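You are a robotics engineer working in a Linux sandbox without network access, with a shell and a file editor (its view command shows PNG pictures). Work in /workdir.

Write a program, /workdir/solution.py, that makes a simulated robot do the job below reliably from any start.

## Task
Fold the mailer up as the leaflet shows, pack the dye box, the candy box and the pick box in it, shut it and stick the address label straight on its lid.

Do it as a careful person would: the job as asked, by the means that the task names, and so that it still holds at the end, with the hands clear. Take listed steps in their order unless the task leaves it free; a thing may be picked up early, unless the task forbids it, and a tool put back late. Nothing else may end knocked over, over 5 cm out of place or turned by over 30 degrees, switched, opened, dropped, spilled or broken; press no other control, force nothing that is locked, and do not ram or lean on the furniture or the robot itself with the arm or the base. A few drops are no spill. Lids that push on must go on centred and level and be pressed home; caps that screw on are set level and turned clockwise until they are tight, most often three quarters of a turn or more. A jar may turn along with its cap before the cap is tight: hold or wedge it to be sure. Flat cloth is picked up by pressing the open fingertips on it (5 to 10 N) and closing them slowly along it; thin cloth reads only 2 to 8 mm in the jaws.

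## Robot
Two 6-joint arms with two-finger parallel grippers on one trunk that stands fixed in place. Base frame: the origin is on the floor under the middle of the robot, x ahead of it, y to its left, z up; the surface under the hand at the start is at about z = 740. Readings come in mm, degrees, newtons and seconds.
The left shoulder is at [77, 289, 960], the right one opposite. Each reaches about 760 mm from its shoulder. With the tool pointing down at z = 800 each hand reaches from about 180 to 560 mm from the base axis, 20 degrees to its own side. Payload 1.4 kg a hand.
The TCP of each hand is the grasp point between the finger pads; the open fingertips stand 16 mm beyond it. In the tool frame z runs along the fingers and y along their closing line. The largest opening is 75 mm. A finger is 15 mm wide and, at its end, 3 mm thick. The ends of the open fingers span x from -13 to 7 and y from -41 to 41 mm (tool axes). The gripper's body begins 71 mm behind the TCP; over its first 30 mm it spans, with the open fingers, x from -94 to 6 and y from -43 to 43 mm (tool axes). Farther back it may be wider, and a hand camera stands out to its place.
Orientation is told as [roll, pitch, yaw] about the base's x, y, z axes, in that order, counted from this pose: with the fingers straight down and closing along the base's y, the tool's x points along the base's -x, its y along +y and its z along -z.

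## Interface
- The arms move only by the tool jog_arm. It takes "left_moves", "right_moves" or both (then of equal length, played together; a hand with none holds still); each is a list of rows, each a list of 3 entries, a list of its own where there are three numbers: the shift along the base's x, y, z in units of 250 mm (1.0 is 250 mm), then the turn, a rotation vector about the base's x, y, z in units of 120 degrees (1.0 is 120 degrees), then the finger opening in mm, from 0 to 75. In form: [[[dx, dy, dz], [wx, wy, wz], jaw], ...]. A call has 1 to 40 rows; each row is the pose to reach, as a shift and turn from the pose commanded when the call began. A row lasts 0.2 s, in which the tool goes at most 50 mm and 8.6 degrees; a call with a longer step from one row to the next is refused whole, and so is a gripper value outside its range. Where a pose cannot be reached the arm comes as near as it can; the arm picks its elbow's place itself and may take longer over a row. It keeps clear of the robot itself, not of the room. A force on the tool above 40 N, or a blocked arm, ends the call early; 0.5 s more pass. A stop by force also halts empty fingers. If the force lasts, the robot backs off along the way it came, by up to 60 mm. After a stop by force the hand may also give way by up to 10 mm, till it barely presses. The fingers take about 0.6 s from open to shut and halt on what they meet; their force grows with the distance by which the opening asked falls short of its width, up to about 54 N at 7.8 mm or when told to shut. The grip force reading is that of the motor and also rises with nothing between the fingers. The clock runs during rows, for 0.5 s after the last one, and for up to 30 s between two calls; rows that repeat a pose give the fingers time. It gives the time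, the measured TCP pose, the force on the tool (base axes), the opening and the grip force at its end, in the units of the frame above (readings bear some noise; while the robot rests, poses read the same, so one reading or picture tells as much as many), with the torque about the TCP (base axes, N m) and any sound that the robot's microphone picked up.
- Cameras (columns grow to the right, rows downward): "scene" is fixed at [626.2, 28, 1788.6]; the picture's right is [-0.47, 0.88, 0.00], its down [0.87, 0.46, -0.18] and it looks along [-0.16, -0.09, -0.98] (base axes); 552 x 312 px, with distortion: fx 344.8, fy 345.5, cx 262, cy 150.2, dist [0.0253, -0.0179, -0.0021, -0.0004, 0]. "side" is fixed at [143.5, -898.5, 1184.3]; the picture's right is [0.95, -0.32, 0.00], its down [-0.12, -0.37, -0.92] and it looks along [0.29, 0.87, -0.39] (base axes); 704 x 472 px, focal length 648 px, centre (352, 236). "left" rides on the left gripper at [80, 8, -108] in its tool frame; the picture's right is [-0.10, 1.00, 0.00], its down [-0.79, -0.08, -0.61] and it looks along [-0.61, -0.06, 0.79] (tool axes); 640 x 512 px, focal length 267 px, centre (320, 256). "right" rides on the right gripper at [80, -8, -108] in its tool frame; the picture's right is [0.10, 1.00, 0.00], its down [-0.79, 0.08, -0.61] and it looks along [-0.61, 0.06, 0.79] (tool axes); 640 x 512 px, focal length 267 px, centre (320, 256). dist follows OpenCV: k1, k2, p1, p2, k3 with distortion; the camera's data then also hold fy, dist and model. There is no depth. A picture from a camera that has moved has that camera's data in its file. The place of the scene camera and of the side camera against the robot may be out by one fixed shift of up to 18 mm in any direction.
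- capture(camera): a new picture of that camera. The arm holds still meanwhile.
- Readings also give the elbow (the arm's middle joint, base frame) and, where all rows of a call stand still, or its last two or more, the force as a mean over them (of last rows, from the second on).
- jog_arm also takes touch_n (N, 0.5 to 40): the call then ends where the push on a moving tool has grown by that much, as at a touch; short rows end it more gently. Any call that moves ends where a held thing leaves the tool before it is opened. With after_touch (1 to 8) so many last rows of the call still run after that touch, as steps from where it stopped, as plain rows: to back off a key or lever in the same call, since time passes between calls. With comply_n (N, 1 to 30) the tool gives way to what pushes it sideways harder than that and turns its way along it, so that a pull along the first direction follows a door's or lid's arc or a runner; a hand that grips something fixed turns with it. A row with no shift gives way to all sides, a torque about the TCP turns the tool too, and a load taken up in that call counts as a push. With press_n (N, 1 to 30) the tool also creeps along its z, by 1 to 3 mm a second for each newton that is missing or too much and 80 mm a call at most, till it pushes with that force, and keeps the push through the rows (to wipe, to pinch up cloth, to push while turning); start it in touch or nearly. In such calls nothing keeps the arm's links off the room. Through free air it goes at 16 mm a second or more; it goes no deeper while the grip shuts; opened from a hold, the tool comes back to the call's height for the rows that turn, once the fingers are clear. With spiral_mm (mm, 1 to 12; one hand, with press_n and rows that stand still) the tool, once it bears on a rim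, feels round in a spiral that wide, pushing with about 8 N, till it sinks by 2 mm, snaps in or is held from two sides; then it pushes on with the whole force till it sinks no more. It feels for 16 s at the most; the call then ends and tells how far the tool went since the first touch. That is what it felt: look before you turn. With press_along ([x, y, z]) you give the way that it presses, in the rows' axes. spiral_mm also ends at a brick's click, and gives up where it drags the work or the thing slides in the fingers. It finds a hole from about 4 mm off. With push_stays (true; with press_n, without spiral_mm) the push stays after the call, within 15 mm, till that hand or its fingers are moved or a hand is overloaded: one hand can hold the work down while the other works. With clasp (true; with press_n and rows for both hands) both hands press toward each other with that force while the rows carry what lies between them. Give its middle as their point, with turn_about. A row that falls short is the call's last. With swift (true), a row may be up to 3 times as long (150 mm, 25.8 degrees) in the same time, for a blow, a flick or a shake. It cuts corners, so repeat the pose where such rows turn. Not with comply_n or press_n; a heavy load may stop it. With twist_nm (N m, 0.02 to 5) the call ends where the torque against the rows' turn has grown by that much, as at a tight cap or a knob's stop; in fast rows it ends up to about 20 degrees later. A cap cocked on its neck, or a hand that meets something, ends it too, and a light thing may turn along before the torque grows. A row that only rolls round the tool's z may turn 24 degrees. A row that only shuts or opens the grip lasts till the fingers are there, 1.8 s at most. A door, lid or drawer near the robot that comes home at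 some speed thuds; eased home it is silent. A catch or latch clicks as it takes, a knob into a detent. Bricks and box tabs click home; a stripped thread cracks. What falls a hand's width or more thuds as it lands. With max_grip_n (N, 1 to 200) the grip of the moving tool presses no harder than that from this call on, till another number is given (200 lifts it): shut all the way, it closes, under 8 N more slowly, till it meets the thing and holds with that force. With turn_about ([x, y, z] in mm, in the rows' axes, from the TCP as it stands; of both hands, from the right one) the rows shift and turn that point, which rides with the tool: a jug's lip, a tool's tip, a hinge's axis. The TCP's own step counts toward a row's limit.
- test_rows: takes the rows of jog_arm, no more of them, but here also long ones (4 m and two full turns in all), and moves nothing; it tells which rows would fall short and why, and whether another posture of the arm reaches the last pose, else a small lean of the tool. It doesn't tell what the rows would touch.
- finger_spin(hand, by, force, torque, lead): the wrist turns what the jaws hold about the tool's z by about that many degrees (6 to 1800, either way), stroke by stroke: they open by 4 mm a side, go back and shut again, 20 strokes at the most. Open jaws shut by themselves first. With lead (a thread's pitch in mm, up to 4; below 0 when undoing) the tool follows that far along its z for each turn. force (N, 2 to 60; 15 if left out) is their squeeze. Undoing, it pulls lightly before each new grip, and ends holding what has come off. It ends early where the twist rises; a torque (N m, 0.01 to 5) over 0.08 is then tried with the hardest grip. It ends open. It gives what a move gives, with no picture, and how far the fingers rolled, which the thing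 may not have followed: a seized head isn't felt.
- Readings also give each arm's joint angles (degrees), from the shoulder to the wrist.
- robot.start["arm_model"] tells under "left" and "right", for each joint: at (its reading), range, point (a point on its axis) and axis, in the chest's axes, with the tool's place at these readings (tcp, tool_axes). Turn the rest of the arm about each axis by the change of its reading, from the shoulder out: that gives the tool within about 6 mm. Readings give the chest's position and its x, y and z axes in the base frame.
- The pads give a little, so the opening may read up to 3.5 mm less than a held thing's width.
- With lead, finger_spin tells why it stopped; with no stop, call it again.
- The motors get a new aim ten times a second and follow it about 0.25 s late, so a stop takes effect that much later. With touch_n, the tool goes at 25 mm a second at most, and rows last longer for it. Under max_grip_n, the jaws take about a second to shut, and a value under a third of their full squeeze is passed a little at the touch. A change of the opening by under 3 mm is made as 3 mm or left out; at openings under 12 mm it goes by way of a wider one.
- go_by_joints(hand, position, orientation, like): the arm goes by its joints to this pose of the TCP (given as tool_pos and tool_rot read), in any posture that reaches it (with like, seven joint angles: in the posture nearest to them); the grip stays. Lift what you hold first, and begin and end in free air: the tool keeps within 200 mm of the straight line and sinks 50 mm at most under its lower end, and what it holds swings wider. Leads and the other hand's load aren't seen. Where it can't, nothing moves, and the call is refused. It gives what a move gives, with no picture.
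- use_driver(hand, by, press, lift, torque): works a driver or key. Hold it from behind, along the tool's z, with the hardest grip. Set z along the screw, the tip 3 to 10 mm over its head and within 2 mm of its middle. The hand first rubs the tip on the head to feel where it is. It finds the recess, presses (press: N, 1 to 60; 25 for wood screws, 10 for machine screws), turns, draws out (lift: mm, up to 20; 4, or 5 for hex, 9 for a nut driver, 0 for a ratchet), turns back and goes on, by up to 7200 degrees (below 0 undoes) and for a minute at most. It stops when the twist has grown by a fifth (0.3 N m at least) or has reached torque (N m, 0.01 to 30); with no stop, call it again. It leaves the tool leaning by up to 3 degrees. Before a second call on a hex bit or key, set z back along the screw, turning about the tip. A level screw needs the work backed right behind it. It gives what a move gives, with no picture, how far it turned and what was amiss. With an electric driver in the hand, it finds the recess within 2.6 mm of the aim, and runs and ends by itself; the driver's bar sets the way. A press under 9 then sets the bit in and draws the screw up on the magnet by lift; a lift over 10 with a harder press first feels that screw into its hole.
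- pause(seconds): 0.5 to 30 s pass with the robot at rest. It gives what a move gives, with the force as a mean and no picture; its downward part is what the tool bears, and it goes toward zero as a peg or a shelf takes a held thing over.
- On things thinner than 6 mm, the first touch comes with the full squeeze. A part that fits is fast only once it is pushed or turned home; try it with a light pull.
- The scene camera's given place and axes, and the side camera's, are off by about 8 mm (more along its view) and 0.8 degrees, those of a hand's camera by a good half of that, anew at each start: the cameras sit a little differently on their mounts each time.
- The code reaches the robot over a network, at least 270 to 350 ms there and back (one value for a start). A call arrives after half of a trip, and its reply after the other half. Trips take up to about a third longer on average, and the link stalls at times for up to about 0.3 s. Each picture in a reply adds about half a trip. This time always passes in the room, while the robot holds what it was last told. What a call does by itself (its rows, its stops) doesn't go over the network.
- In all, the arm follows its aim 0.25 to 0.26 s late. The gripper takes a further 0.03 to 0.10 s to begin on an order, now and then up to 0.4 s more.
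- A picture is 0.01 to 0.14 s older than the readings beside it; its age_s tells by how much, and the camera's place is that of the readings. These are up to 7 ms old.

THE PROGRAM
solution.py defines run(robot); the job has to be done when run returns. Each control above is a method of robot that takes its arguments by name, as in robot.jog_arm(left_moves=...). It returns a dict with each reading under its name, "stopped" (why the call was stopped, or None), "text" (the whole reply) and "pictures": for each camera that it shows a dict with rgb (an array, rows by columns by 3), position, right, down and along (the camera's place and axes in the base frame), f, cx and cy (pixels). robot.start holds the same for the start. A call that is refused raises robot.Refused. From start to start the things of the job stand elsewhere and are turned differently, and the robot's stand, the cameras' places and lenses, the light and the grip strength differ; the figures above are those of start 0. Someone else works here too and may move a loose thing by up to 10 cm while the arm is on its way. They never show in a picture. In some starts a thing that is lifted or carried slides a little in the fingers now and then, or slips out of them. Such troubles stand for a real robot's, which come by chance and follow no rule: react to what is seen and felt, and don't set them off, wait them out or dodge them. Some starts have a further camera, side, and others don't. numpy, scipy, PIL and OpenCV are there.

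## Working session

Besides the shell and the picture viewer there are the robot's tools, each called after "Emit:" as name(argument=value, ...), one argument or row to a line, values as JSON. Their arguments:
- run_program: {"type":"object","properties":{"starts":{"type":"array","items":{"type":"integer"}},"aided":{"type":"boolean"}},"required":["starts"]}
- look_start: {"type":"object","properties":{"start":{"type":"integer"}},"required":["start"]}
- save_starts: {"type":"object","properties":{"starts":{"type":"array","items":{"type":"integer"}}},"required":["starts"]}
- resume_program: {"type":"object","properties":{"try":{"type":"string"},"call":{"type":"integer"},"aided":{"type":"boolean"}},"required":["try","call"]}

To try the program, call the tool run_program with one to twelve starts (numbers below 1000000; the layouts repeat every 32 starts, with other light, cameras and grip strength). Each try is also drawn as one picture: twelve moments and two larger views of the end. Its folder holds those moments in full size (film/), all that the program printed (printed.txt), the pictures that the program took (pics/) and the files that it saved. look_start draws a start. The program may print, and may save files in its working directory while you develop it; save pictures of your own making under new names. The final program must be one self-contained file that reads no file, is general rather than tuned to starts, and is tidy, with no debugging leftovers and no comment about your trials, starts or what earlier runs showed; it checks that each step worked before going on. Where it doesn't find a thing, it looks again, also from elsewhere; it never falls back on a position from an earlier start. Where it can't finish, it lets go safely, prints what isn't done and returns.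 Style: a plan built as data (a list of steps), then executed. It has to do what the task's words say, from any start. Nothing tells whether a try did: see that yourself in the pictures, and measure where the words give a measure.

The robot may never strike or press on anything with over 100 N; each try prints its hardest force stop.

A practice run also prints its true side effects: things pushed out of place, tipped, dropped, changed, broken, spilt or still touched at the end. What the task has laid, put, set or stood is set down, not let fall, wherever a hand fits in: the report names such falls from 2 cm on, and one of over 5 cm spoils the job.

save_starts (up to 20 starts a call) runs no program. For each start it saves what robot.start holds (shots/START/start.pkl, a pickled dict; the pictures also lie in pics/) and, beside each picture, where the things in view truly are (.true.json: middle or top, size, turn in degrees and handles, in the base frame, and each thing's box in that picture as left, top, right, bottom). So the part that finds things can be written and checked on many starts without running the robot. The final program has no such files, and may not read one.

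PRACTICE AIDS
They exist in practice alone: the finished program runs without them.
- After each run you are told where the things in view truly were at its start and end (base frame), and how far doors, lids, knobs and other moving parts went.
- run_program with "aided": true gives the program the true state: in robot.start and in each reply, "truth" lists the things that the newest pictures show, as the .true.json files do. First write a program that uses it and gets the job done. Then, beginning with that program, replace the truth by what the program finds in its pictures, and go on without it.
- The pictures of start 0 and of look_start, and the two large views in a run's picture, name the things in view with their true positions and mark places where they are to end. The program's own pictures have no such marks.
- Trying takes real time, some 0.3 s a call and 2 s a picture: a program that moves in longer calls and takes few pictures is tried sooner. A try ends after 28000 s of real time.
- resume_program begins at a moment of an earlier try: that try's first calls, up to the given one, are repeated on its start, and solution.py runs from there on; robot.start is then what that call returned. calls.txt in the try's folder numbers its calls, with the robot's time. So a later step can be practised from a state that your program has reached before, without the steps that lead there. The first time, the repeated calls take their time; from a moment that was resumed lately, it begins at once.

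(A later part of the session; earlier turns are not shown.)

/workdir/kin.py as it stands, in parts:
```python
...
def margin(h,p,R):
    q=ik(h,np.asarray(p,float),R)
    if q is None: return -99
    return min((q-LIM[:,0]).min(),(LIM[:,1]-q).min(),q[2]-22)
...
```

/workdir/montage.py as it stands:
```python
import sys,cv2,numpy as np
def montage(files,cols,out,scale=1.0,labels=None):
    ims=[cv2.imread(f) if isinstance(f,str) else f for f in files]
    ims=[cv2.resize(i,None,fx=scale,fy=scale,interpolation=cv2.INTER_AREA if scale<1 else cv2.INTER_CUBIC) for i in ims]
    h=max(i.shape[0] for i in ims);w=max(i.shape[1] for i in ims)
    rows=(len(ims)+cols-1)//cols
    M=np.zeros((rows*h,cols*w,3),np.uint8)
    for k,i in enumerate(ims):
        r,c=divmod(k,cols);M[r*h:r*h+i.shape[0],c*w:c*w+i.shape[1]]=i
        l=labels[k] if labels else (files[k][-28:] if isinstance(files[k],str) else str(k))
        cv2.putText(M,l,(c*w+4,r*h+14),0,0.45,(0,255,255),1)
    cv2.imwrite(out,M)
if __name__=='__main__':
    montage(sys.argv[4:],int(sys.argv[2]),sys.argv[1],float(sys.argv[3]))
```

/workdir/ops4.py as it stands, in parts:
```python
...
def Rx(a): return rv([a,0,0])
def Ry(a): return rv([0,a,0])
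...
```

Emit:
resume_program(
  try="060_start28",
  call=205,
  aided=true,
)

```text
start 28: the program crashed; ended at 332 s after 4 calls; force stops 0; side effects: none; picture: runs/061_start28/film.png
truly, at the start (base frame, mm): mailer middle [398.0, -48.0, 741.0], turned -91.0 degrees; dye box middle [297.0, 176.0, 748.0], turned -103.0 degrees; mailer inside top [402.0, -48.0, 743.0], turned -91.0 degrees; candy box middle [419.0, 259.0, 748.0], turned -114.0 degrees; pick box middle [312.0, -389.0, 748.0], turned 175.0 degrees; address label middle [557.0, -285.0, 815.0], turned -121.0 degrees; mailer left front ear middle [308.0, 79.0, 741.0], turned to -0.0 degrees (shut 90.0, open 0.0); mailer right front ear middle [303.0, -173.0, 741.0], turned to -0.0 degrees (shut 90.0, open 0.0); mailer right outer wall middle [396.0, -187.0, 741.0], turned to -0.0 degrees (shut 90.0, open 0.0); mailer right wall top middle [395.0, -225.0, 741.0], turned to 0.0 degrees (shut 90.0, open 0.0); mailer left wall top middle [401.0, 128.0, 741.0], turned to 0.0 degrees (shut 90.0, open 0.0); mailer left outer wall middle [400.0, 90.0, 741.0], turned to -0.0 degrees (shut 90.0, open 0.0); mailer right inner wall middle [395.0, -263.0, 741.0], turned to 0.0 degrees (shut 90.0, open 0.0); mailer left inner wall middle [402.0, 166.0, 741.0], turned to 0.0 degrees (shut 90.0, open 0.0); mailer right back ear middle [489.0, -176.0, 741.0], turned to 0.0 degrees (shut 90.0, open 0.0); mailer front wall middle [304.0, -47.0, 741.0], turned to 0.0 degrees (shut 90.0, open 0.0)
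truly, at the end (base frame, mm): mailer middle [402.0, 9.0, 742.0], turned -91.0 degrees; dye box middle [284.0, 262.0, 748.0], turned -90.0 degrees; mailer inside top [406.0, 9.0, 743.0], turned -91.0 degrees; candy box middle [518.0, 266.0, 748.0], turned 2.0 degrees; pick box middle [312.0, -389.0, 748.0], turned 175.0 degrees; address label middle [557.0, -285.0, 815.0], turned -121.0 degrees; mailer left back ear middle [497.0, 133.0, 742.0], turned to 0.4 degrees (shut 90.0, open 0.0); mailer right inner wall middle [397.0, -204.0, 752.0], turned to 17.8 degrees (shut 90.0, open 0.0); mailer left outer wall middle [405.0, 147.0, 742.0], turned to 0.1 degrees (shut 90.0, open 0.0); mailer left wall top middle [405.0, 186.0, 742.0], turned to -0.8 degrees (shut 90.0, open 0.0); mailer left inner wall middle [406.0, 222.0, 751.0], turned to 17.3 degrees (shut 90.0, open 0.0); mailer right wall top middle [398.0, -168.0, 742.0], turned to -0.7 degrees (shut 90.0, open 0.0); mailer left lid wing middle [591.0, 123.0, 742.0], turned to 0.1 degrees (shut 90.0, open 0.0); mailer left front ear middle [334.0, 137.0, 773.0], turned to -0.0 degrees (shut 90.0, open 0.0); mailer right front ear middle [329.0, -116.0, 773.0], turned to -0.1 degrees (shut 90.0, open 0.0); mailer right outer wall middle [399.0, -130.0, 742.0], turned to 0.1 degrees (shut 90.0, open 0.0)
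truly, parts that move: mailer left front ear turns from 90 (shut) to 0 (open) degrees: -0 at the start, -0 to -0 on the way, -0 at the end; mailer right front ear turns from 90 (shut) to 0 (open) degrees: -0 at the start, -0.1 to -0 on the way, -0.1 at the end; mailer right outer wall turns from 90 (shut) to 0 (open) degrees: -0 at the start, -0.1 to 0.3 on the way, 0.1 at the end; mailer right wall top turns from 90 (shut) to 0 (open) degrees: 0 at the start, -1 to 3.2 on the way, -0.7 at the end; mailer left wall top turns from 90 (shut) to 0 (open) degrees: 0 at the start, -0.8 to 4.3 on the way, -0.8 at the end; mailer left outer wall turns from 90 (shut) to 0 (open) degrees: -0 at the start, -0.1 to 0.2 on the way, 0.1 at the end; mailer right inner wall turns from 90 (shut) to 0 (open) degrees: 0 at the start, 0 to 44 on the way, 17.8 at the end; mailer left inner wall turns from 90 (shut) to 0 (open) degrees: 0 at the start, -0.1 to 42.8 on the way, 17.3 at the end
  >  t=329 M[402.0, 9.0] -91.0 t0 LIW=17 RIW=18
Traceback (most recent call last):
  File "solution.py", line 6, in run
    if back_wall(d,h): break
       ~~~~~~~~~^^^^^
  File "/workdir/ops4.py", line 43, in back_wall
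    go([W(t0,e,34,100),W(t0,e,34,70)]);go(W(t0,e,34),v=80,hold=1);go(W(t0,e,0),hold=4,max_grip_n=200);brief(d,'pinch',h)
        ~^^^^^^^^^^^^^
  File "/workdir/ops4.py", line 41, in W
    return wp(d,h,A(0,59,1.4)+Rx(t)@A(100+b*cs(e)[0],a,b*cs(e)[1]),R,j,(0,0,-N))
  File "/workdir/ops4.py", line 34, in wp
    c=A(*d.c[:2],740);return (*to_cmd_f(h,c+d.Q@p,d.Q@R,d.off[h],d.Q@F,c+d.Q@tip),jaw if jc is None else jc)
                               ~~~~~~~~^^^^^^^^^^^^^^^^^^^^^^^^^^^^^^^^^^^^^^^^^^
  File "/workdir/kin.py", line 72, in to_cmd_f
    q=ik(h,p,R);_,_,P,Ax=fk(h,q,True);tau=(np.cross((at-P)/1000,F)*Ax).sum(1)
                         ~~^^^^^^^^^^
  File "/workdir/kin.py", line 13, in fk
    r=rv(Ax[i]*q[i]); t=t+Q@(P[i]-r@P[i]);Q=Q@r
               ~^^^
TypeError: 'NoneType' object is not subscriptable
```

```bash
cd /workdir; tail -1 runs/060_start28/calls.txt
```

```text
275 432.9 s jog_arm
```

Emit:
resume_program(
  try="060_start28",
  call=275,
  aided=true,
)

```text
start 28: the program ran to its end; ended at 533 s after 70 calls; force stops 0; side effects: none; picture: runs/062_start28/film.png
truly, at the start (base frame, mm): mailer middle [398.0, -48.0, 741.0], turned -91.0 degrees; dye box middle [297.0, 176.0, 748.0], turned -103.0 degrees; mailer inside top [402.0, -48.0, 743.0], turned -91.0 degrees; candy box middle [419.0, 259.0, 748.0], turned -114.0 degrees; pick box middle [312.0, -389.0, 748.0], turned 175.0 degrees; address label middle [557.0, -285.0, 815.0], turned -121.0 degrees; mailer left front ear middle [308.0, 79.0, 741.0], turned to -0.0 degrees (shut 90.0, open 0.0); mailer right front ear middle [303.0, -173.0, 741.0], turned to -0.0 degrees (shut 90.0, open 0.0); mailer right outer wall middle [396.0, -187.0, 741.0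], turned to -0.0 degrees (shut 90.0, open 0.0); mailer right wall top middle [395.0, -225.0, 741.0], turned to 0.0 degrees (shut 90.0, open 0.0); mailer left wall top middle [401.0, 128.0, 741.0], turned to 0.0 degrees (shut 90.0, open 0.0); mailer left outer wall middle [400.0, 90.0, 741.0], turned to -0.0 degrees (shut 90.0, open 0.0); mailer right inner wall middle [395.0, -263.0, 741.0], turned to 0.0 degrees (shut 90.0, open 0.0); mailer left inner wall middle [402.0, 166.0, 741.0], turned to 0.0 degrees (shut 90.0, open 0.0); mailer right back ear middle [489.0, -176.0, 741.0], turned to 0.0 degrees (shut 90.0, open 0.0); mailer front wall middle [304.0, -47.0, 741.0], turned to 0.0 degrees (shut 90.0, open 0.0)
truly, at the end (base frame, mm): mailer middle [340.0, 56.0, 759.0], turned -113.0 degrees; dye box middle [284.0, 262.0, 748.0], turned -90.0 degrees; mailer inside top [344.0, 55.0, 759.0], turned -113.0 degrees; candy box middle [519.0, 266.0, 748.0], turned 3.0 degrees; pick box middle [312.0, -389.0, 748.0], turned 175.0 degrees; address label middle [557.0, -285.0, 815.0], turned -121.0 degrees; mailer right front ear middle [260.0, -28.0, 815.0], turned to 71.1 degrees (shut 90.0, open 0.0); mailer left outer wall middle [394.0, 184.0, 759.0], turned to 0.6 degrees (shut 90.0, open 0.0); mailer left back ear middle [466.0, 123.0, 766.0], turned to 64.6 degrees (shut 90.0, open 0.0); mailer left front ear middle [330.0, 198.0, 808.0], turned to -1.3 degrees (shut 90.0, open 0.0); mailer right outer wall middle [285.0, -71.0, 759.0], turned to -0.0 degrees (shut 90.0, open 0.0); mailer left wall top middle [410.0, 219.0, 759.0], turned to -0.3 degrees (shut 90.0, open 0.0); mailer left inner wall middle [427.0, 251.0, 769.0], turned to 17.1 degrees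 (shut 90.0, open 0.0); mailer right wall top middle [270.0, -106.0, 759.0], turned to -0.2 degrees (shut 90.0, open 0.0); mailer front wall middle [280.0, 82.0, 810.0], turned to 59.1 degrees (shut 90.0, open 0.0); mailer right inner wall middle [259.0, -141.0, 769.0], turned to 17.6 degrees (shut 90.0, open 0.0)
truly, parts that move: mailer left front ear turns from 90 (shut) to 0 (open) degrees: -0 at the start, -4 to -0 on the way, -1.3 at the end; mailer right front ear turns from 90 (shut) to 0 (open) degrees: -0 at the start, -0.1 to 132.7 on the way, 71.1 at the end; mailer right outer wall turns from 90 (shut) to 0 (open) degrees: -0 at the start, -0 to 0.6 on the way, -0 at the end; mailer right wall top turns from 90 (shut) to 0 (open) degrees: 0 at the start, -0.7 to 0 on the way, -0.2 at the end; mailer left wall top turns from 90 (shut) to 0 (open) degrees: 0 at the start, -0.8 to 0 on the way, -0.3 at the end; mailer left outer wall turns from 90 (shut) to 0 (open) degrees: -0 at the start, -0 to 1.9 on the way, 0.6 at the end; mailer right inner wall turns from 90 (shut) to 0 (open) degrees: 0 at the start, 0 to 17.8 on the way, 17.6 at the end; mailer left inner wall turns from 90 (shut) to 0 (open) degrees: 0 at the start, 0 to 17.3 on the way, 17.1 at the end
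-1,-0,-2 j2.0 M[382  17 750] y-99.0 t8 BW=10 LBE=66 LFE=-2 LIW=17 LWT=-1 RIW=18
up 97,59,37 99,60,37 L 14,50 P 2,-0,-16 j2.0 M[376  12 741] y-98.0 t0 BW=38 LBE=82 LFE=-3 LIW=17 LOW=1 LWT=-1 RBE=63 RLWw=1
  >  t=471 M[370.0, 24.0] -101.0 t14 BW=14 FW=57 LBE=65 LIW=17 RBE=63 RFE=71 RIW=18
pinch 106,83,24 108,84,24 L 24,-1 P -1,-0,-1 j2.0 M[361  31 752] y-106.0 t10 BW=13 LBE=66 LFE=-1 LIW=17 LOW=1 LWT=-1 RBE=63 RIW=18
up 97,58,37 99,58,36 L 14,51 P 3,-3,-14 j2.0 M[361  25 742] y-104.0 t0 BW=44 LBE=83 LFE=-4 LIW=17 LOW=1 LWT=-1 RBE=63 RLWw=1
  >  t=488 M[358.0, 35.0] -106.0 t17 BW=17 FW=57 LBE=65 LIW=17 RBE=63 RFE=71 RIW=18
pinch 106,81,26 108,81,25 L 24,-2 P -1,1,-2 j2.0 M[347  44 754] y-112.0 t13 BW=15 LBE=66 LFE=-1 LIW=17 LOW=2 LWT=-1 RBE=63 RLWw=1
up 96,57,37 98,57,37 L 14,51 P 2,-3,-14 j2.0 M[349  36 741] y-110.0 t0 BW=44 LBE=83 LFE=-4 LIW=17 LOW=1 LWT=-1 RBE=63 RLWw=1
  >  t=506 M[347.0, 46.0] -112.0 t18 BW=19 FW=57 LBE=65 LIW=17 RBE=63 RFE=71 RIW=18
   ! None ["right hand out of reach, approached as far as the arm can: row 7 (row 7: the arm would meet the robot's body; short by 26.0 mm and 4.0 degrees)"]
   ! None ["right hand out of reach, approached as far as the arm can: row 1 (row 1: the arm would meet the robot's body; short by 12.0 mm and 1.0 degrees)"]
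low 267,-24,79 267,-24,79 L 30,14 P -3,0,-2 j0.0 M[347  46 760] y-112.0 t18 FW=57 LBE=65 LFE=-1 LIW=17 LWT=-1 RFE=70 RIW=18
   ! None ["right hand out of reach, approached as far as the arm can: row 1 (row 1: the arm would meet the robot's body; short by 10.0 mm and 1.0 degrees)"]
a 267,-24,79 267,-24,79 L 30,14 P -3,0,-2 j0.0 M[347  46 760] y-112.0 t18 FW=57 LBE=65 LFE=-1 LIW=17 LWT=-1 RFE=70 RIW=18
b 114,-27,114 160,-17,77 L 41,13 P -6,1,-4 j59.7 M[347  46 760] y-112.0 t18 LBE=65 LFE=-1 LIW=17 LWT=-1 RBE=63 RFE=70 RIW=18
c 68,-26,82 124,-16,42 L 37,13 P 0,1,2 j69.6 M[347  46 760] y-112.0 t18 FW=57 LBE=65 LFE=-1 LWT=-1 RBE=63 RFE=70 RIW=18
d 54,-26,59 116,-20,39 L 20,14 P 1,-0,-0 j65.8 M[348  49 760] y-113.0 t18 FW=58 LBE=65 LFE=-1 LWT=-1 RBE=63 RFE=71 RIW=18
e 68,-25,35 117,-23,30 L 6,14 P 1,0,-2 j49.6 M[347  48 758] y-113.0 t16 FW=58 LBE=65 LFE=-1 LWT=-1 RBE=63 RFE=71 RIW=18
f 91,-25,24 118,-24,24 L 0,14 P 0,1,-2 j27.8 M[346  49 755] y-113.0 t13 FW=58 LBE=65 LFE=-1 LWT=-1 RBE=63 RFE=71 RIW=18
g 93,-24,21 94,-24,21 L -0,14 P -1,0,-3 j0.9 M[341  49 751] y-111.0 t9 FW=60 LBE=65 LFE=-1 LWT=-1 RBE=63 RFE=90 RIW=18
[]
  >  t=532 M[340.0, 56.0] -113.0 t17 BW=19 FW=59 LBE=65 LIW=17 RBE=63 RFE=71 RIW=18
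```

```bash
cd /workdir; cat > v/t.py <<'E'
import sys; sys.path.insert(0,'/workdir')
from ops4 import *
class D: pass
d=D();d.off={h:np.zeros(6) for h in HANDS}
def ok(h,c,yaw,tip,R):
    tip=A(*tip);p=tip-R@A(0,0,TIP);Q=Rz(yaw);return margin(h,A(*c,740)+Q@p,Q@R)
for yaw in(-90,-105):
 for x in(290,315,340,365,400):
  o=[]
  for y in(0,-50,-100):
    l=[l for l in range(0,60) if ok('right',(x,y),yaw,(107,87,15),Ry(25)@Rx(-l)@BASE_R)>1]
    e=[l for l in range(30,70) if ok('right',(x,y),yaw,(102,44,30),Rx(88)@Ry(5)@Rx(l-88)@BASE_R)>1]
    o.append((max(l,default=-1),max(e,default=-1)))
  print(yaw,x,o)
import glob,json
E
python v/t.py; python - <<'E'
import json,glob
for s in range(32):
    f=sorted(glob.glob(f'/workdir/shots/{s}/pics/*scene*.true.json'))
    if s==0: print(f, json.load(open(f[0])) if f else None)
    break
E
cat survey.py tops.py | head -50
```

```text
-90 290 [(34, 69), (34, 65), (34, 57)]
-90 315 [(30, 69), (30, 66), (30, 62)]
-90 340 [(25, 69), (25, 67), (25, 64)]
-90 365 [(20, 69), (21, 69), (21, 66)]
-90 400 [(12, 69), (14, 69), (14, 68)]
-105 290 [(47, 69), (47, 69), (45, 59)]
-105 315 [(43, 69), (42, 69), (41, 67)]
-105 340 [(39, 69), (38, 69), (36, 67)]
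-105 365 [(34, 69), (34, 69), (32, 68)]
-105 400 [(28, 69), (27, 69), (26, 69)]
['/workdir/shots/0/pics/000_scene.true.json'] {'time_s': 0.0, 'things': [{'name': 'mailer', 'centre': [522.0, -44.0, 741.0], 'size': [206.0, 118.0, 3.0], 'yaw': 79.0, 'tilt': 0, 'foot_top_z': [740.0, 743.0], 'box': [227, 134, 304, 207]}, {'name': 'dye box', 'centre': [301.0, 245.0, 748.0], 'size': [85.0, 52.0, 16.0], 'yaw': -142.0, 'tilt': 0, 'foot_top_z': [740.0, 756.0], 'box': [375, 135, 395, 165]}, {'name': 'mailer inside', 'top': [518.0, -43.0, 743.0], 'size': [162.0, 91.0], 'yaw': 79.0}, {'name': 'candy box', 'centre': [424.0, 231.0, 748.0], 'size': [80.0, 50.0, 16.0], 'yaw': 67.0, 'tilt': 0, 'foot_top_z': [740.0, 756.0], 'box': [346, 168, 377, 199]}, {'name': 'pick box', 'centre': [357.0, -392.0, 748.0], 'size': [90.0, 45.0, 16.0], 'yaw': 43.0, 'tilt': 0, 'foot_top_z': [740.0, 756.0], 'box': [184, 57, 204, 88]}, {'name': 'address label', 'centre': [571.0, -367.0, 815.0], 'size': [95.0, 95.0, 0.0], 'yaw': -100.0, 'tilt': 0, 'foot_top_z': [814.0, 816.0], 'box': [136, 108, 182, 152]}, {'name': 'mailer left back ear', 'centre': [407.0, -150.0, 741.0], 'handles': [[407.0, -171.0, 741.0]], 'moves': 'turns', 'axis': [-0.98, 0.19, 0.0], 'pivot': [410.0, -124.0, 741.0], 'now': 0.0, 'shut_open': [90.0, 0.0], 'box': [241, 113, 266, 134]}, {'name': 'mailer left lid wing', 'centre': [316.0, -124.0, 741.0], 'handles': [[300.0, -148.0, 741.0]], 'moves': 'turns', 'axis': [-0.98, 0.19, 0.0], 'pivot': [323.0, -99.0, 741.0], 'now': 0.0, 'shut_open': [90.0, 0.0], 'box': [264, 87, 290, 119]}, {'name': 'mailer right lid wing', 'centre': [362.0, 108.0, 741.0], 'handles': [[356.0, 136.0, 741.0]], 'moves': 'turns', 'axis': [0.98, -0.19, 0.0], 'pivot': [358.0, 82.0, 741.0], 'now': 0.0, 'shut_open': [90.0, 0.0],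 'box': [316, 138, 348, 159]}, {'name': 'mailer left outer wall', 'centre': [495.0, -180.0, 741.0], 'moves': 'turns', 'axis': [-0.98, 0.19, 0.0], 'pivot': [502.0, -145.0, 741.0], 'now': -0.0, 'shut_open': [90.0, 0.0], 'box': [210, 120, 251, 163]}, {'name': 'mailer left wall top', 'centre': [488.0, -218.0, 741.0], 'moves': 'turns', 'axis': [-0.98, 0.19, 0.0], 'pivot': [489.0, -214.0, 741.0], 'now': 0.0, 'shut_open': [90.0, 0.0], 'box': [209, 120, 234, 148]}, {'name': 'mailer left inner wall', 'centre': [481.0, -255.0, 741.0], 'handles': [[475.0, -281.0, 741.0]], 'moves': 'turns', 'axis': [-0.98, 0.19, 0.0], 'pivot': [487.0, -221.0, 741.0], 'now': 0.0, 'shut_open': [90.0, 0.0], 'box': [193, 108, 232, 147]}, {'name': 'mailer back wall', 'centre': [430.0, -26.0, 741.0], 'moves': 'turns', 'axis': [0.19, 0.98, 0.0], 'pivot': [464.0, -33.0, 741.0], 'now': -0.0, 'shut_open': [90.0, 0.0], 'box': [253, 118, 317, 176]}, {'name': 'mailer lid', 'centre': [339.0, -8.0, 741.0], 'moves': 'turns', 'axis': [0.19, 0.98, 0.0], 'pivot': [395.0, -19.0, 741.0], 'now': -0.0, 'shut_open': [90.0, 0.0], 'box': [269, 92, 330, 156]}, {'name': 'mailer tuck flap', 'centre': [252.0, 9.0, 741.0], 'handles': [[229.0, 14.0, 741.0]], 'moves': 'turns', 'axis': [0.19, 0.98, 0.0], 'pivot': [283.0, 3.0, 741.0], 'now': -0.0, 'shut_open': [90.0, 0.0], 'box': [292, 81, 337, 118]}, {'name': 'mailer right back ear', 'centre': [455.0, 98.0, 741.0], 'handles': [[463.0, 117.0, 741.0]], 'moves': 'turns', 'axis': [0.98, -0.19, 0.0], 'pivot': [448.0, 72.0, 741.0], 'now': 0.0, 'shut_open': [90.0, 0.0], 'box': [303, 159, 328, 185]}]}
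import json,glob,pickle,numpy as np
for s in range(32):
    T={}
    for f in glob.glob(f'shots/{s}/pics/*.true.json'):
        for t in json.load(open(f))['things']: T[t['name']]=t
    d=pickle.load(open(f'shots/{s}/start.pkl','rb'))
    print(s,list(d['pictures']),len(T), d['left_tool_pos'],d['right_tool_pos'],d['chest position'])
    for n in ['mailer','mailer inside','dye box','candy box','pick box','address label']:
        t=T.get(n)
        if t: print('    ',n,t.get('centre',t.get('top')),t['size'],t['yaw'])
        else: print('    ',n,'none')
    print('    ', {k[7:]:t['centre'] for k,t in T.items() if k in('mailer lid','mailer tuck flap')})
from vis import *
from montage import montage
import sys
ims=[]
S=range(int(sys.argv[1]),int(sys.argv[2]))
for s in S:
    d=pickle.load(open(f'shots/{s}/start.pkl','rb'));p=d['pictures']['scene']
    T={}
    for c in('scene','side','left','right'):
        f=f'shots/{s}/pics/000_{c}.true.json'
        if os.path.exists(f):
            for t in json.load(open(f))['things']: T[t['name']]=t
    k=.36
    im=rectify(p,A(0,0,0),Rz(-90),u=(-520,620),v=(100,900),s=k,z=742)
    px=lambda X:(int((-X[1]+520)*k),int((900-X[0])*k))
    m=T['mailer'];c=A(*m['centre']);Q=Rz(m['yaw'])
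    for n,(_,_,_,poly) in PANELS.items(): cv2.polylines(im,[np.array([px(c+Q@A(*a,0)) for a in poly])],True,(0,255,255),1)
    for n,sz in(('dye box',(85,52)),('candy box',(80,50)),('pick box',(90,45)),('address label',(95,95))):
        if n in T:
            t=T[n];cv2.polylines(im,[np.array([px(A(*t['centre'])+Rz(t['yaw'])@A(a*sz[0]/2,b*sz[1]/2,0)) for a,b in((1,1),(1,-1),(-1,-1),(-1,1))])],True,(255,255,0),1)
    cv2.drawMarker(im,px((400,0)),(255,255,255),cv2.MARKER_CROSS,12)
    ims.append(im)
montage(ims,4,'v/m.png',labels=[str(s) for s in S])
```

```bash
cd /workdir; ls; wc -l *.py; cat lib.py kin.py rig.py
```

```text
__pycache__
calfit.py
chk.py
comp.py
geo.py
kin.py
lib.py
montage.py
ops.py
ops2.py
ops3.py
ops4.py
pics
probe_an.py
rect.py
rig.py
runs
shots
solution.py
start0
survey.py
tops.py
v
vis.py
   26 calfit.py
   13 chk.py
   28 comp.py
   61 geo.py
   75 kin.py
   85 lib.py
   14 montage.py
   80 ops.py
   52 ops2.py
   50 ops3.py
   62 ops4.py
   13 probe_an.py
   21 rect.py
   59 rig.py
    8 solution.py
   12 survey.py
   23 tops.py
  105 vis.py
  787 total
"""development helpers (not part of the final program)"""
import numpy as np, time, os, pickle, json, re
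from scipy.spatial.transform import Rotation as Rot
np.set_printoptions(precision=1,suppress=True,linewidth=200)
R0=np.diag([-1.,1,-1])
def rpy(r): return Rot.from_euler('xyz',r,degrees=True).as_matrix()@R0
def to_rpy(R): return Rot.from_matrix(R@R0).as_euler('xyz',degrees=True)
def rv(v): return Rot.from_rotvec(np.asarray(v,float),degrees=True).as_matrix()
def logR(R): return Rot.from_matrix(R).as_rotvec(degrees=True)
def Rz(a): return rv([0,0,a])
def A(*a): return np.array(a,float)
HANDS=('left','right')
class Dev:
    def __init__(s,robot):
        s.r=robot; s.last=robot.start; s.T={}; s.log=[]; s.moves=[]
        s.cmd={}; s.jaw={h:s.last[h+'_opening'] for h in HANDS}
        for h in HANDS: s.jaw[h]=min(75,s.jaw[h]); s.sync(h)
        s.note(s.last)
    def pos(s,h): return np.array(s.last[h+'_tool_pos'])
    def rot(s,h): return rpy(s.last[h+'_tool_rot'])
    def force(s,h): return np.array(s.last[h+'_contact_force'])
    def sync(s,h): s.cmd[h]=(s.pos(h),s.rot(h))
    def resync(s,h): s.cmd[h]=(s.pos(h),s.cmd[h][1])
    def note(s,r):
        if 'left_tool_pos' in r: s.last=r
        s.fresh=set()
        for t in r.get('truth',[]) or []: s.T[t['name']]=t; s.fresh.add(t['name'])
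    def cap(s,c):
        r=s.r.capture(camera=c); s.note(r)
        p=dict(r['pictures'][c]); s.log.append(dict(cam=c,pic=p,read={k:v for k,v in s.last.items() if k not in('pictures','truth','text')},truth=r.get('truth')))
        return p
    def save(s): pickle.dump(s.log,open('log.pkl','wb')); pickle.dump(s.moves,open('moves.pkl','wb'))
    def M(s):
        m=s.T['mailer']; return np.array(m['centre']),Rz(m['yaw'])
    def angles(s):
        o=[]
        for k,t in s.T.items():
            if 'now' in t and abs(t['now'])>0.6 and k in s.fresh:
                o.append(''.join(w[0] for w in k.split()[1:]).upper()+('w' if 'wing' in k else '')+'=%.0f'%t['now'])
        m=s.T.get('mailer',{})
        return 'M%s y%s t%s '%(np.array(m.get('centre',[0])).astype(int),m.get('yaw'),m.get('tilt'))+' '.join(sorted(o))
    def go(s,left=None,right=None,v=200,w=40,hold=0,tag=None,**kw):
        """each hand: list of (p,R,jaw) waypoints (None keeps); both lists are played together"""
        W={h:x for h,x in(('left',left),('right',right)) if x is not None}
        W={h:(x if isinstance(x,list) else [x]) for h,x in W.items()}
        n=max(len(x) for x in W.values()); rows={h:[] for h in W}
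        cur={h:(*s.cmd[h],s.jaw[h]) for h in W}
        for i in range(n):
            nx={}
            for h,x in W.items():
                q=tuple(x[min(i,len(x)-1)])+(None,None)
                nx[h]=(cur[h][0] if q[0] is None else np.asarray(q[0],float),cur[h][1] if q[1] is None else q[1],cur[h][2] if q[2] is None else q[2])
            k=int(np.ceil(max(max(np.linalg.norm(nx[h][0]-cur[h][0])/(v*.2),np.linalg.norm(logR(nx[h][1]@cur[h][1].T))/(w*.2),1e-6) for h in W)))
            for h in W:
                d=logR(nx[h][1]@cur[h][1].T)
                for j in range(1,k+1): rows[h].append((cur[h][0]+(nx[h][0]-cur[h][0])*j/k,rv(d*j/k)@cur[h][1],nx[h][2]))
            cur=nx
        for h in W:
            C=[s.clamp(h,p,R) for p,R,j in rows[h]];k=max(abs(c[2]) for c in C)
            if k>3: print('   clamp',h,k)
            rows[h]=[(c[0],c[1],r[2]) for c,r in zip(C,rows[h])];rows[h]+=[rows[h][-1]]*hold
        N=len(next(iter(rows.values())))
        for a in range(0,N,40):
            mv={h+'_moves':[[((p-s.cmd[h][0])/250).tolist(),(logR(R@s.cmd[h][1].T)/120).tolist(),float(j)] for p,R,j in rows[h][a:a+40]] for h in W}
            r=s.r.jog_arm(**mv,**kw); s.note(r)
            odd=[k+': '+str(r[k]) for k in r if not k.startswith(('left_','right_','chest','left joints','right joints','stops so')) and k not in('stopped','text','time','truth','pictures')]
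            for h in W:
                part=rows[h][a:a+40];p,R,j=part[-1]; was=s.cmd[h]
                if r['stopped'] or any('reach' in o for o in odd):
                    m=re.search(r'row (\d+)',str(r['stopped'] or odd));k=min(int(m.group(1)) if m else len(part),len(part))-1
                    p0,Ra=(part[k-1][:2] if k else was);p1,Rb,j=part[k];dd=p1-p0;L=np.linalg.norm(dd)
                    if L>.5:
                        f=(s.pos(h)-p0)@dd/L**2; p=p0+f*dd;R=rv(np.clip(f,0,1)*logR(Rb@Ra.T))@Ra
                    else: p,R=p1,Rb
                    if 'touch_n' not in kw: p=s.pos(h)
                if 'press_n' in kw:
                    al=np.array(kw.get('press_along',R[:,2]),float);al/=np.linalg.norm(al);p=p+al*(al@(s.pos(h)-p)+(.5 if abs(al[2])>.8 else 2)*max(0,-al@s.force(h)))
                s.cmd[h]=(p,R); s.jaw[h]=j
                if 'now the measured' in str(r['stopped']): s.sync(h)
            s.moves.append(dict(cmd=dict(s.cmd),kw=kw,hands=list(W),read={k:v for k,v in r.items() if k not in('pictures','truth','text')}))
            if (r['stopped'] or odd) and not ('touch_n' in kw and 'changed by' in str(r['stopped'])): print('   !',str(r['stopped'])[:90],[o[:160] for o in odd if o[:9]!='stopped i'])
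            if r['stopped']: break
        if tag is not None:
            print(tag,'t=%.0f'%r['time'],*['%s p%s e%s F%s'%(h[0],*[x.round().astype(int) for x in(s.pos(h),s.pos(h)-s.cmd[h][0],s.force(h))]) for h in W],'|',s.angles())
        return r
from lib import *
SIDE={'left':1,'right':-1}
LIM=np.array([[-148,173],[-88,118],[2,175],[-88,88],[2,178],[-118,118]],float)
def chain(h):
    s=SIDE[h]
    P=np.array([[60,300*s,960],[80,300*s,960],[80,300*s,1224],[20,300*s,1469],[20,300*s,1543],[20,300*s,1543]],float)
    Ax=np.array([[0,0,-s],[0,1,0],[0,1,0],[0,1,0],[-s,0,0],[0,1,0]],float)
    return P,Ax,A(64,133.7*s,1543),np.array([[1,0,0],[0,0,-s],[0,s,0]],float)
def fk(h,q,full=False):
    P,Ax,p,R=chain(h); Q=np.eye(3);t=np.zeros(3);pts=[];ax=[]
    for i in range(6):
        pts.append(Q@P[i]+t);ax.append(Q@Ax[i])
        r=rv(Ax[i]*q[i]); t=t+Q@(P[i]-r@P[i]);Q=Q@r
    return (Q@p+t,Q@R,np.array(pts),np.array(ax)) if full else (Q@p+t,Q@R)
def ik(h,p,R):
    s=SIDE[h];W=p-166.3*R[:,2]-44*R[:,0]-A(60,300*s,960)
    az=np.arctan2(W[1],W[0]);e=A(np.cos(az),np.sin(az),0);n=A(-e[1],e[0],0)
    z=R[:,2];q5=np.degrees(np.arccos(np.clip(-s*z@n,-1,1)))
    pitch=np.arctan2(z@e,z[2])%(2*np.pi)
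    r=W@e-20-74*np.sin(pitch);u=W[2]-74*np.cos(pitch);D=np.hypot(r,u);L1,L2=264,np.hypot(60,245)
    c=(D*D-L1*L1-L2*L2)/(2*L1*L2)
    if abs(c)>1: return None
    b=np.arccos(c);q2=np.arctan2(r,u)-np.arctan2(L2*np.sin(b),L1+L2*np.cos(b));q3=b+np.arctan2(60,245)
    x0=e*np.cos(pitch)-A(0,0,np.sin(pitch))
    q6=-s*np.degrees(np.arctan2(np.cross(x0,R[:,0])@z,x0@R[:,0]))
    return A(-s*np.degrees(az),np.degrees(q2),np.degrees(q3),np.degrees(pitch-q2-q3),q5,q6)
def margin(h,p,R):
    q=ik(h,np.asarray(p,float),R)
    if q is None: return -99
    return min((q-LIM[:,0]).min(),(LIM[:,1]-q).min(),q[2]-22)
def joints(r,h): return np.delete(np.array(r[h+'_joint angles']),2)
if __name__=='__main__':
    for s in (0,7,13):
        d=pickle.load(open(f'shots/{s}/start.pkl','rb'))
        for h in HANDS:
            q=joints(d,h);p,R=fk(h,q);print(p-d[h+'_tool_pos'],to_rpy(R)-d[h+'_tool_rot'],ik(h,p,R)-q)
    for pitch in (30,15,0,-15,-30,-45,-60,-75,-90):
        for z in (756,830,900):
            ok=[r for r in range(0,900,10) if margin('right',A(60+r,-300,z),rpy([0,pitch,0]))>2]
            print(pitch,z,(ok[0],ok[-1]) if ok else None,end=' | ')
        print()
KP=A(320,320,320,36,15,12)
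OFF28={'left':A(-0.15,1.14,-1.06,0.82,0.91,0.31),'right':A(-0.41,1.,-0.91,1.01,0.31,0.78)}
def to_cmd(h,p,R,off):
    q=ik(h,p,R)
    if q is None: print('unreachable',h,p);return p,R
    return fk(h,q-off)
def to_true(h,p,R,off): return fk(h,ik(h,p,R)+off)
def to_cmd_f(h,p,R,off,F,at):
    """command that brings the tool to p,R while it pushes with F (N) at the point at"""
    q=ik(h,p,R)
    if q is None: print('unreachable',h,p);return p,R
    _,_,P,Ax=fk(h,q,True);tau=(np.cross((at-P)/1000,F)*Ax).sum(1)
    return fk(h,q-off+np.degrees(tau/KP))
def est_force(h,pc,Rc,p,R,at):
    """force that the tool exerts at a point, from how far the joints trail the command"""
    q=ik(h,p,R)
    if q is None or ik(h,pc,Rc) is None: return np.zeros(3)
    tau=np.radians(ik(h,pc,Rc)-q)*KP;_,_,P,Ax=fk(h,q,True);J=np.cross(Ax,(at-P)/1000);w=1/A(1,1,1,.15,.1,.1)
    return np.linalg.lstsq(J*w[:,None],tau*w,rcond=None)[0]
def within_reach(h,p,R):
    """the pose itself, or the nearest one pitched about the fingertips that the arm reaches"""
    if margin(h,p,R)>.5: return p,R,0
    tip=p+16*R[:,2];e=tip-A(60,300*SIDE[h],0);n=A(-e[1],e[0],0)/np.hypot(e[0],e[1])
    for k in range(1,60):
        for s in(1,-1):
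            Q=rv(n*s*k)@R;q=tip-16*Q[:,2]
            if margin(h,q,Q)>.5: return q,Q,s*k
    return p,R,99
def to_cmd_f(h,p,R,off,F,at):
    p,R,k=within_reach(h,p,R)
    q=ik(h,p,R);_,_,P,Ax=fk(h,q,True);tau=(np.cross((at-P)/1000,F)*Ax).sum(1)
    return fk(h,q-off+np.degrees(tau/KP))
def to_cmd(h,p,R,off): return to_cmd_f(h,p,R,off,np.zeros(3),p)
Dev.clamp=staticmethod(within_reach)
"""aided development rig: poses in the mailer frame"""
from kin import *
TIP=16.
SGN={'right':1,'left':-1}
BASE_R=np.array([[0,-1,0],[-1,0,0],[0,0,-1.]]).T
def orient(s,yaw=0,out=0,back=0): return rv([back,s*out,0])@Rz(s*yaw)@BASE_R
def pose(h,c,Q,u,v,z,yaw=0,out=0,back=0,jaw=0,f=0):
    """tip at (u,v,z), mirrored for the left hand; f=+1 means the outer (yaw 0) or rear (yaw 90) finger"""
    s=SGN[h];R=Q@orient(s,yaw,out,back)
    return A(c[0],c[1],740+6*abs(R[2,0]))+Q@A(s*u,v,z)-R@A(0,-s*f*jaw/2,TIP),R,jaw
class Rig(Dev):
    off=OFF28
    def look(s): s.c,s.Q=s.M()
    def w(s,h,*a,**k):
        p,R,j=pose(h,s.c,s.Q,*a,**k);return (*to_cmd(h,p,R,s.off[h]),j)
    def mv(s,h,*W,**kw):
        return s.go(**{h:[s.w(h,*x) for x in W]},**kw)
    def D(s,h,u,v,z): return s.Q@A(SGN[h]*u,v,z)
    def tip(s,h,f=0):
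        p,R=to_true(h,s.pos(h),s.rot(h),s.off[h]);t=(p+R@A(0,-SGN[h]*f*s.jaw[h]/2,TIP)-A(*s.c[:2],740))@s.Q;t[0]*=SGN[h];return t
    def rel(s,h,d,**kw): return s.go(**{h:(s.cmd[h][0]+d,)},**kw)
    def touch(s,h,depth=35):
        s.resync(h);return s.rel(h,A(0,0,-depth),touch_n=4)
    def land(s,h,u,v,*o,z=0,f=0):
        for dz in(-6,-11):
            s.mv(h,(u,v,z+dz,*o),v=30,hold=1);z0=s.tip(h,f)[2]
            if z0-z-dz>2.5: break
        return z0
    def wv(s,h,x,y,z,yaw,jaw):
        R=Rz(yaw)@R0;return (*to_cmd(h,A(x,y,740+z+TIP),R,s.off[h]),jaw)
    def anchor(s,h):
        p,R=s.pos(h),s.rot(h)
        r=s.r.go_by_joints(hand=h,position=p.tolist(),orientation=to_rpy(R).tolist(),like=s.last[h+'_joint angles']);s.note(r);s.cmd[h]=(p,R)
    def hold(s,h,u,v,*o,n=14):
        s.mv(h,(u,v,60,*o),(u,v,14,*o),hold=1);z0=s.land(h,u,v,*o,z=3);s.mv(h,(u,v,z0-n/2,*o),v=30)
    def up(s,h,dz=50,**kw):
        s.go(**{h:(s.cmd[h][0]+A(0,0,dz),)},v=120,hold=1,**kw)
    def say(s,tag,h=None,f=0):
        print(tag,'t=%.0f'%s.last['time'],*(['tip',s.tip(h,f).round().astype(int),'F',s.force(h).round().astype(int),'j%.1f'%s.last[h+'_opening']] if h else []),s.angles())
    def wf(s,h,a,F,fp=0):
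        """waypoint with a push F (mailer frame, mirrored) at finger fp"""
        p,R,j=pose(h,s.c,s.Q,*a);at=p+R@A(0,-SGN[h]*fp*j/2,TIP)
        return (*to_cmd_f(h,p,R,s.off[h],s.D(h,*F),at),j)
    def ang(s,h):
        p,R=to_true(h,s.pos(h),s.rot(h),s.off[h]);z=R[:,2]@s.Q
        return A(np.degrees(np.arctan2(-z[0]*SGN[h],-z[2])),np.degrees(np.arctan2(z[1],-z[2])))
    def push(s,h,f=0):
        p,R=s.pos(h),s.rot(h);F=est_force(h,*s.cmd[h],p,R,p+R@A(0,-SGN[h]*f*s.last[h+'_opening']/2,TIP))@s.Q;F[0]*=SGN[h];return F
    def say2(s,tag,h):
        j=s.jaw[h];s.jaw[h]=s.last[h+'_opening']
        I=lambda x:','.join('%.0f'%k for k in x);print(tag,'tips',I(s.tip(h,-1)),I(s.tip(h,1)),'lean',I(s.ang(h)),'P',I(s.push(h)),'F',I(s.force(h)),'j%.1f g%.0f'%(s.last[h+'_opening'],s.last[h+'_gripper_force']),s.angles());s.jaw[h]=j
    def settle(s,h,W,N):
        """lower onto something until the push is about N; W(dz) is the waypoint"""
        dz=3.
        for k in range(4):
            s.go(**{h:W(dz)},v=30,hold=1);P=-s.push(h)[2]-3
            if abs(P-N)<3: break
            dz+=np.clip((P-N)/4,-3,3)
        return dz
```

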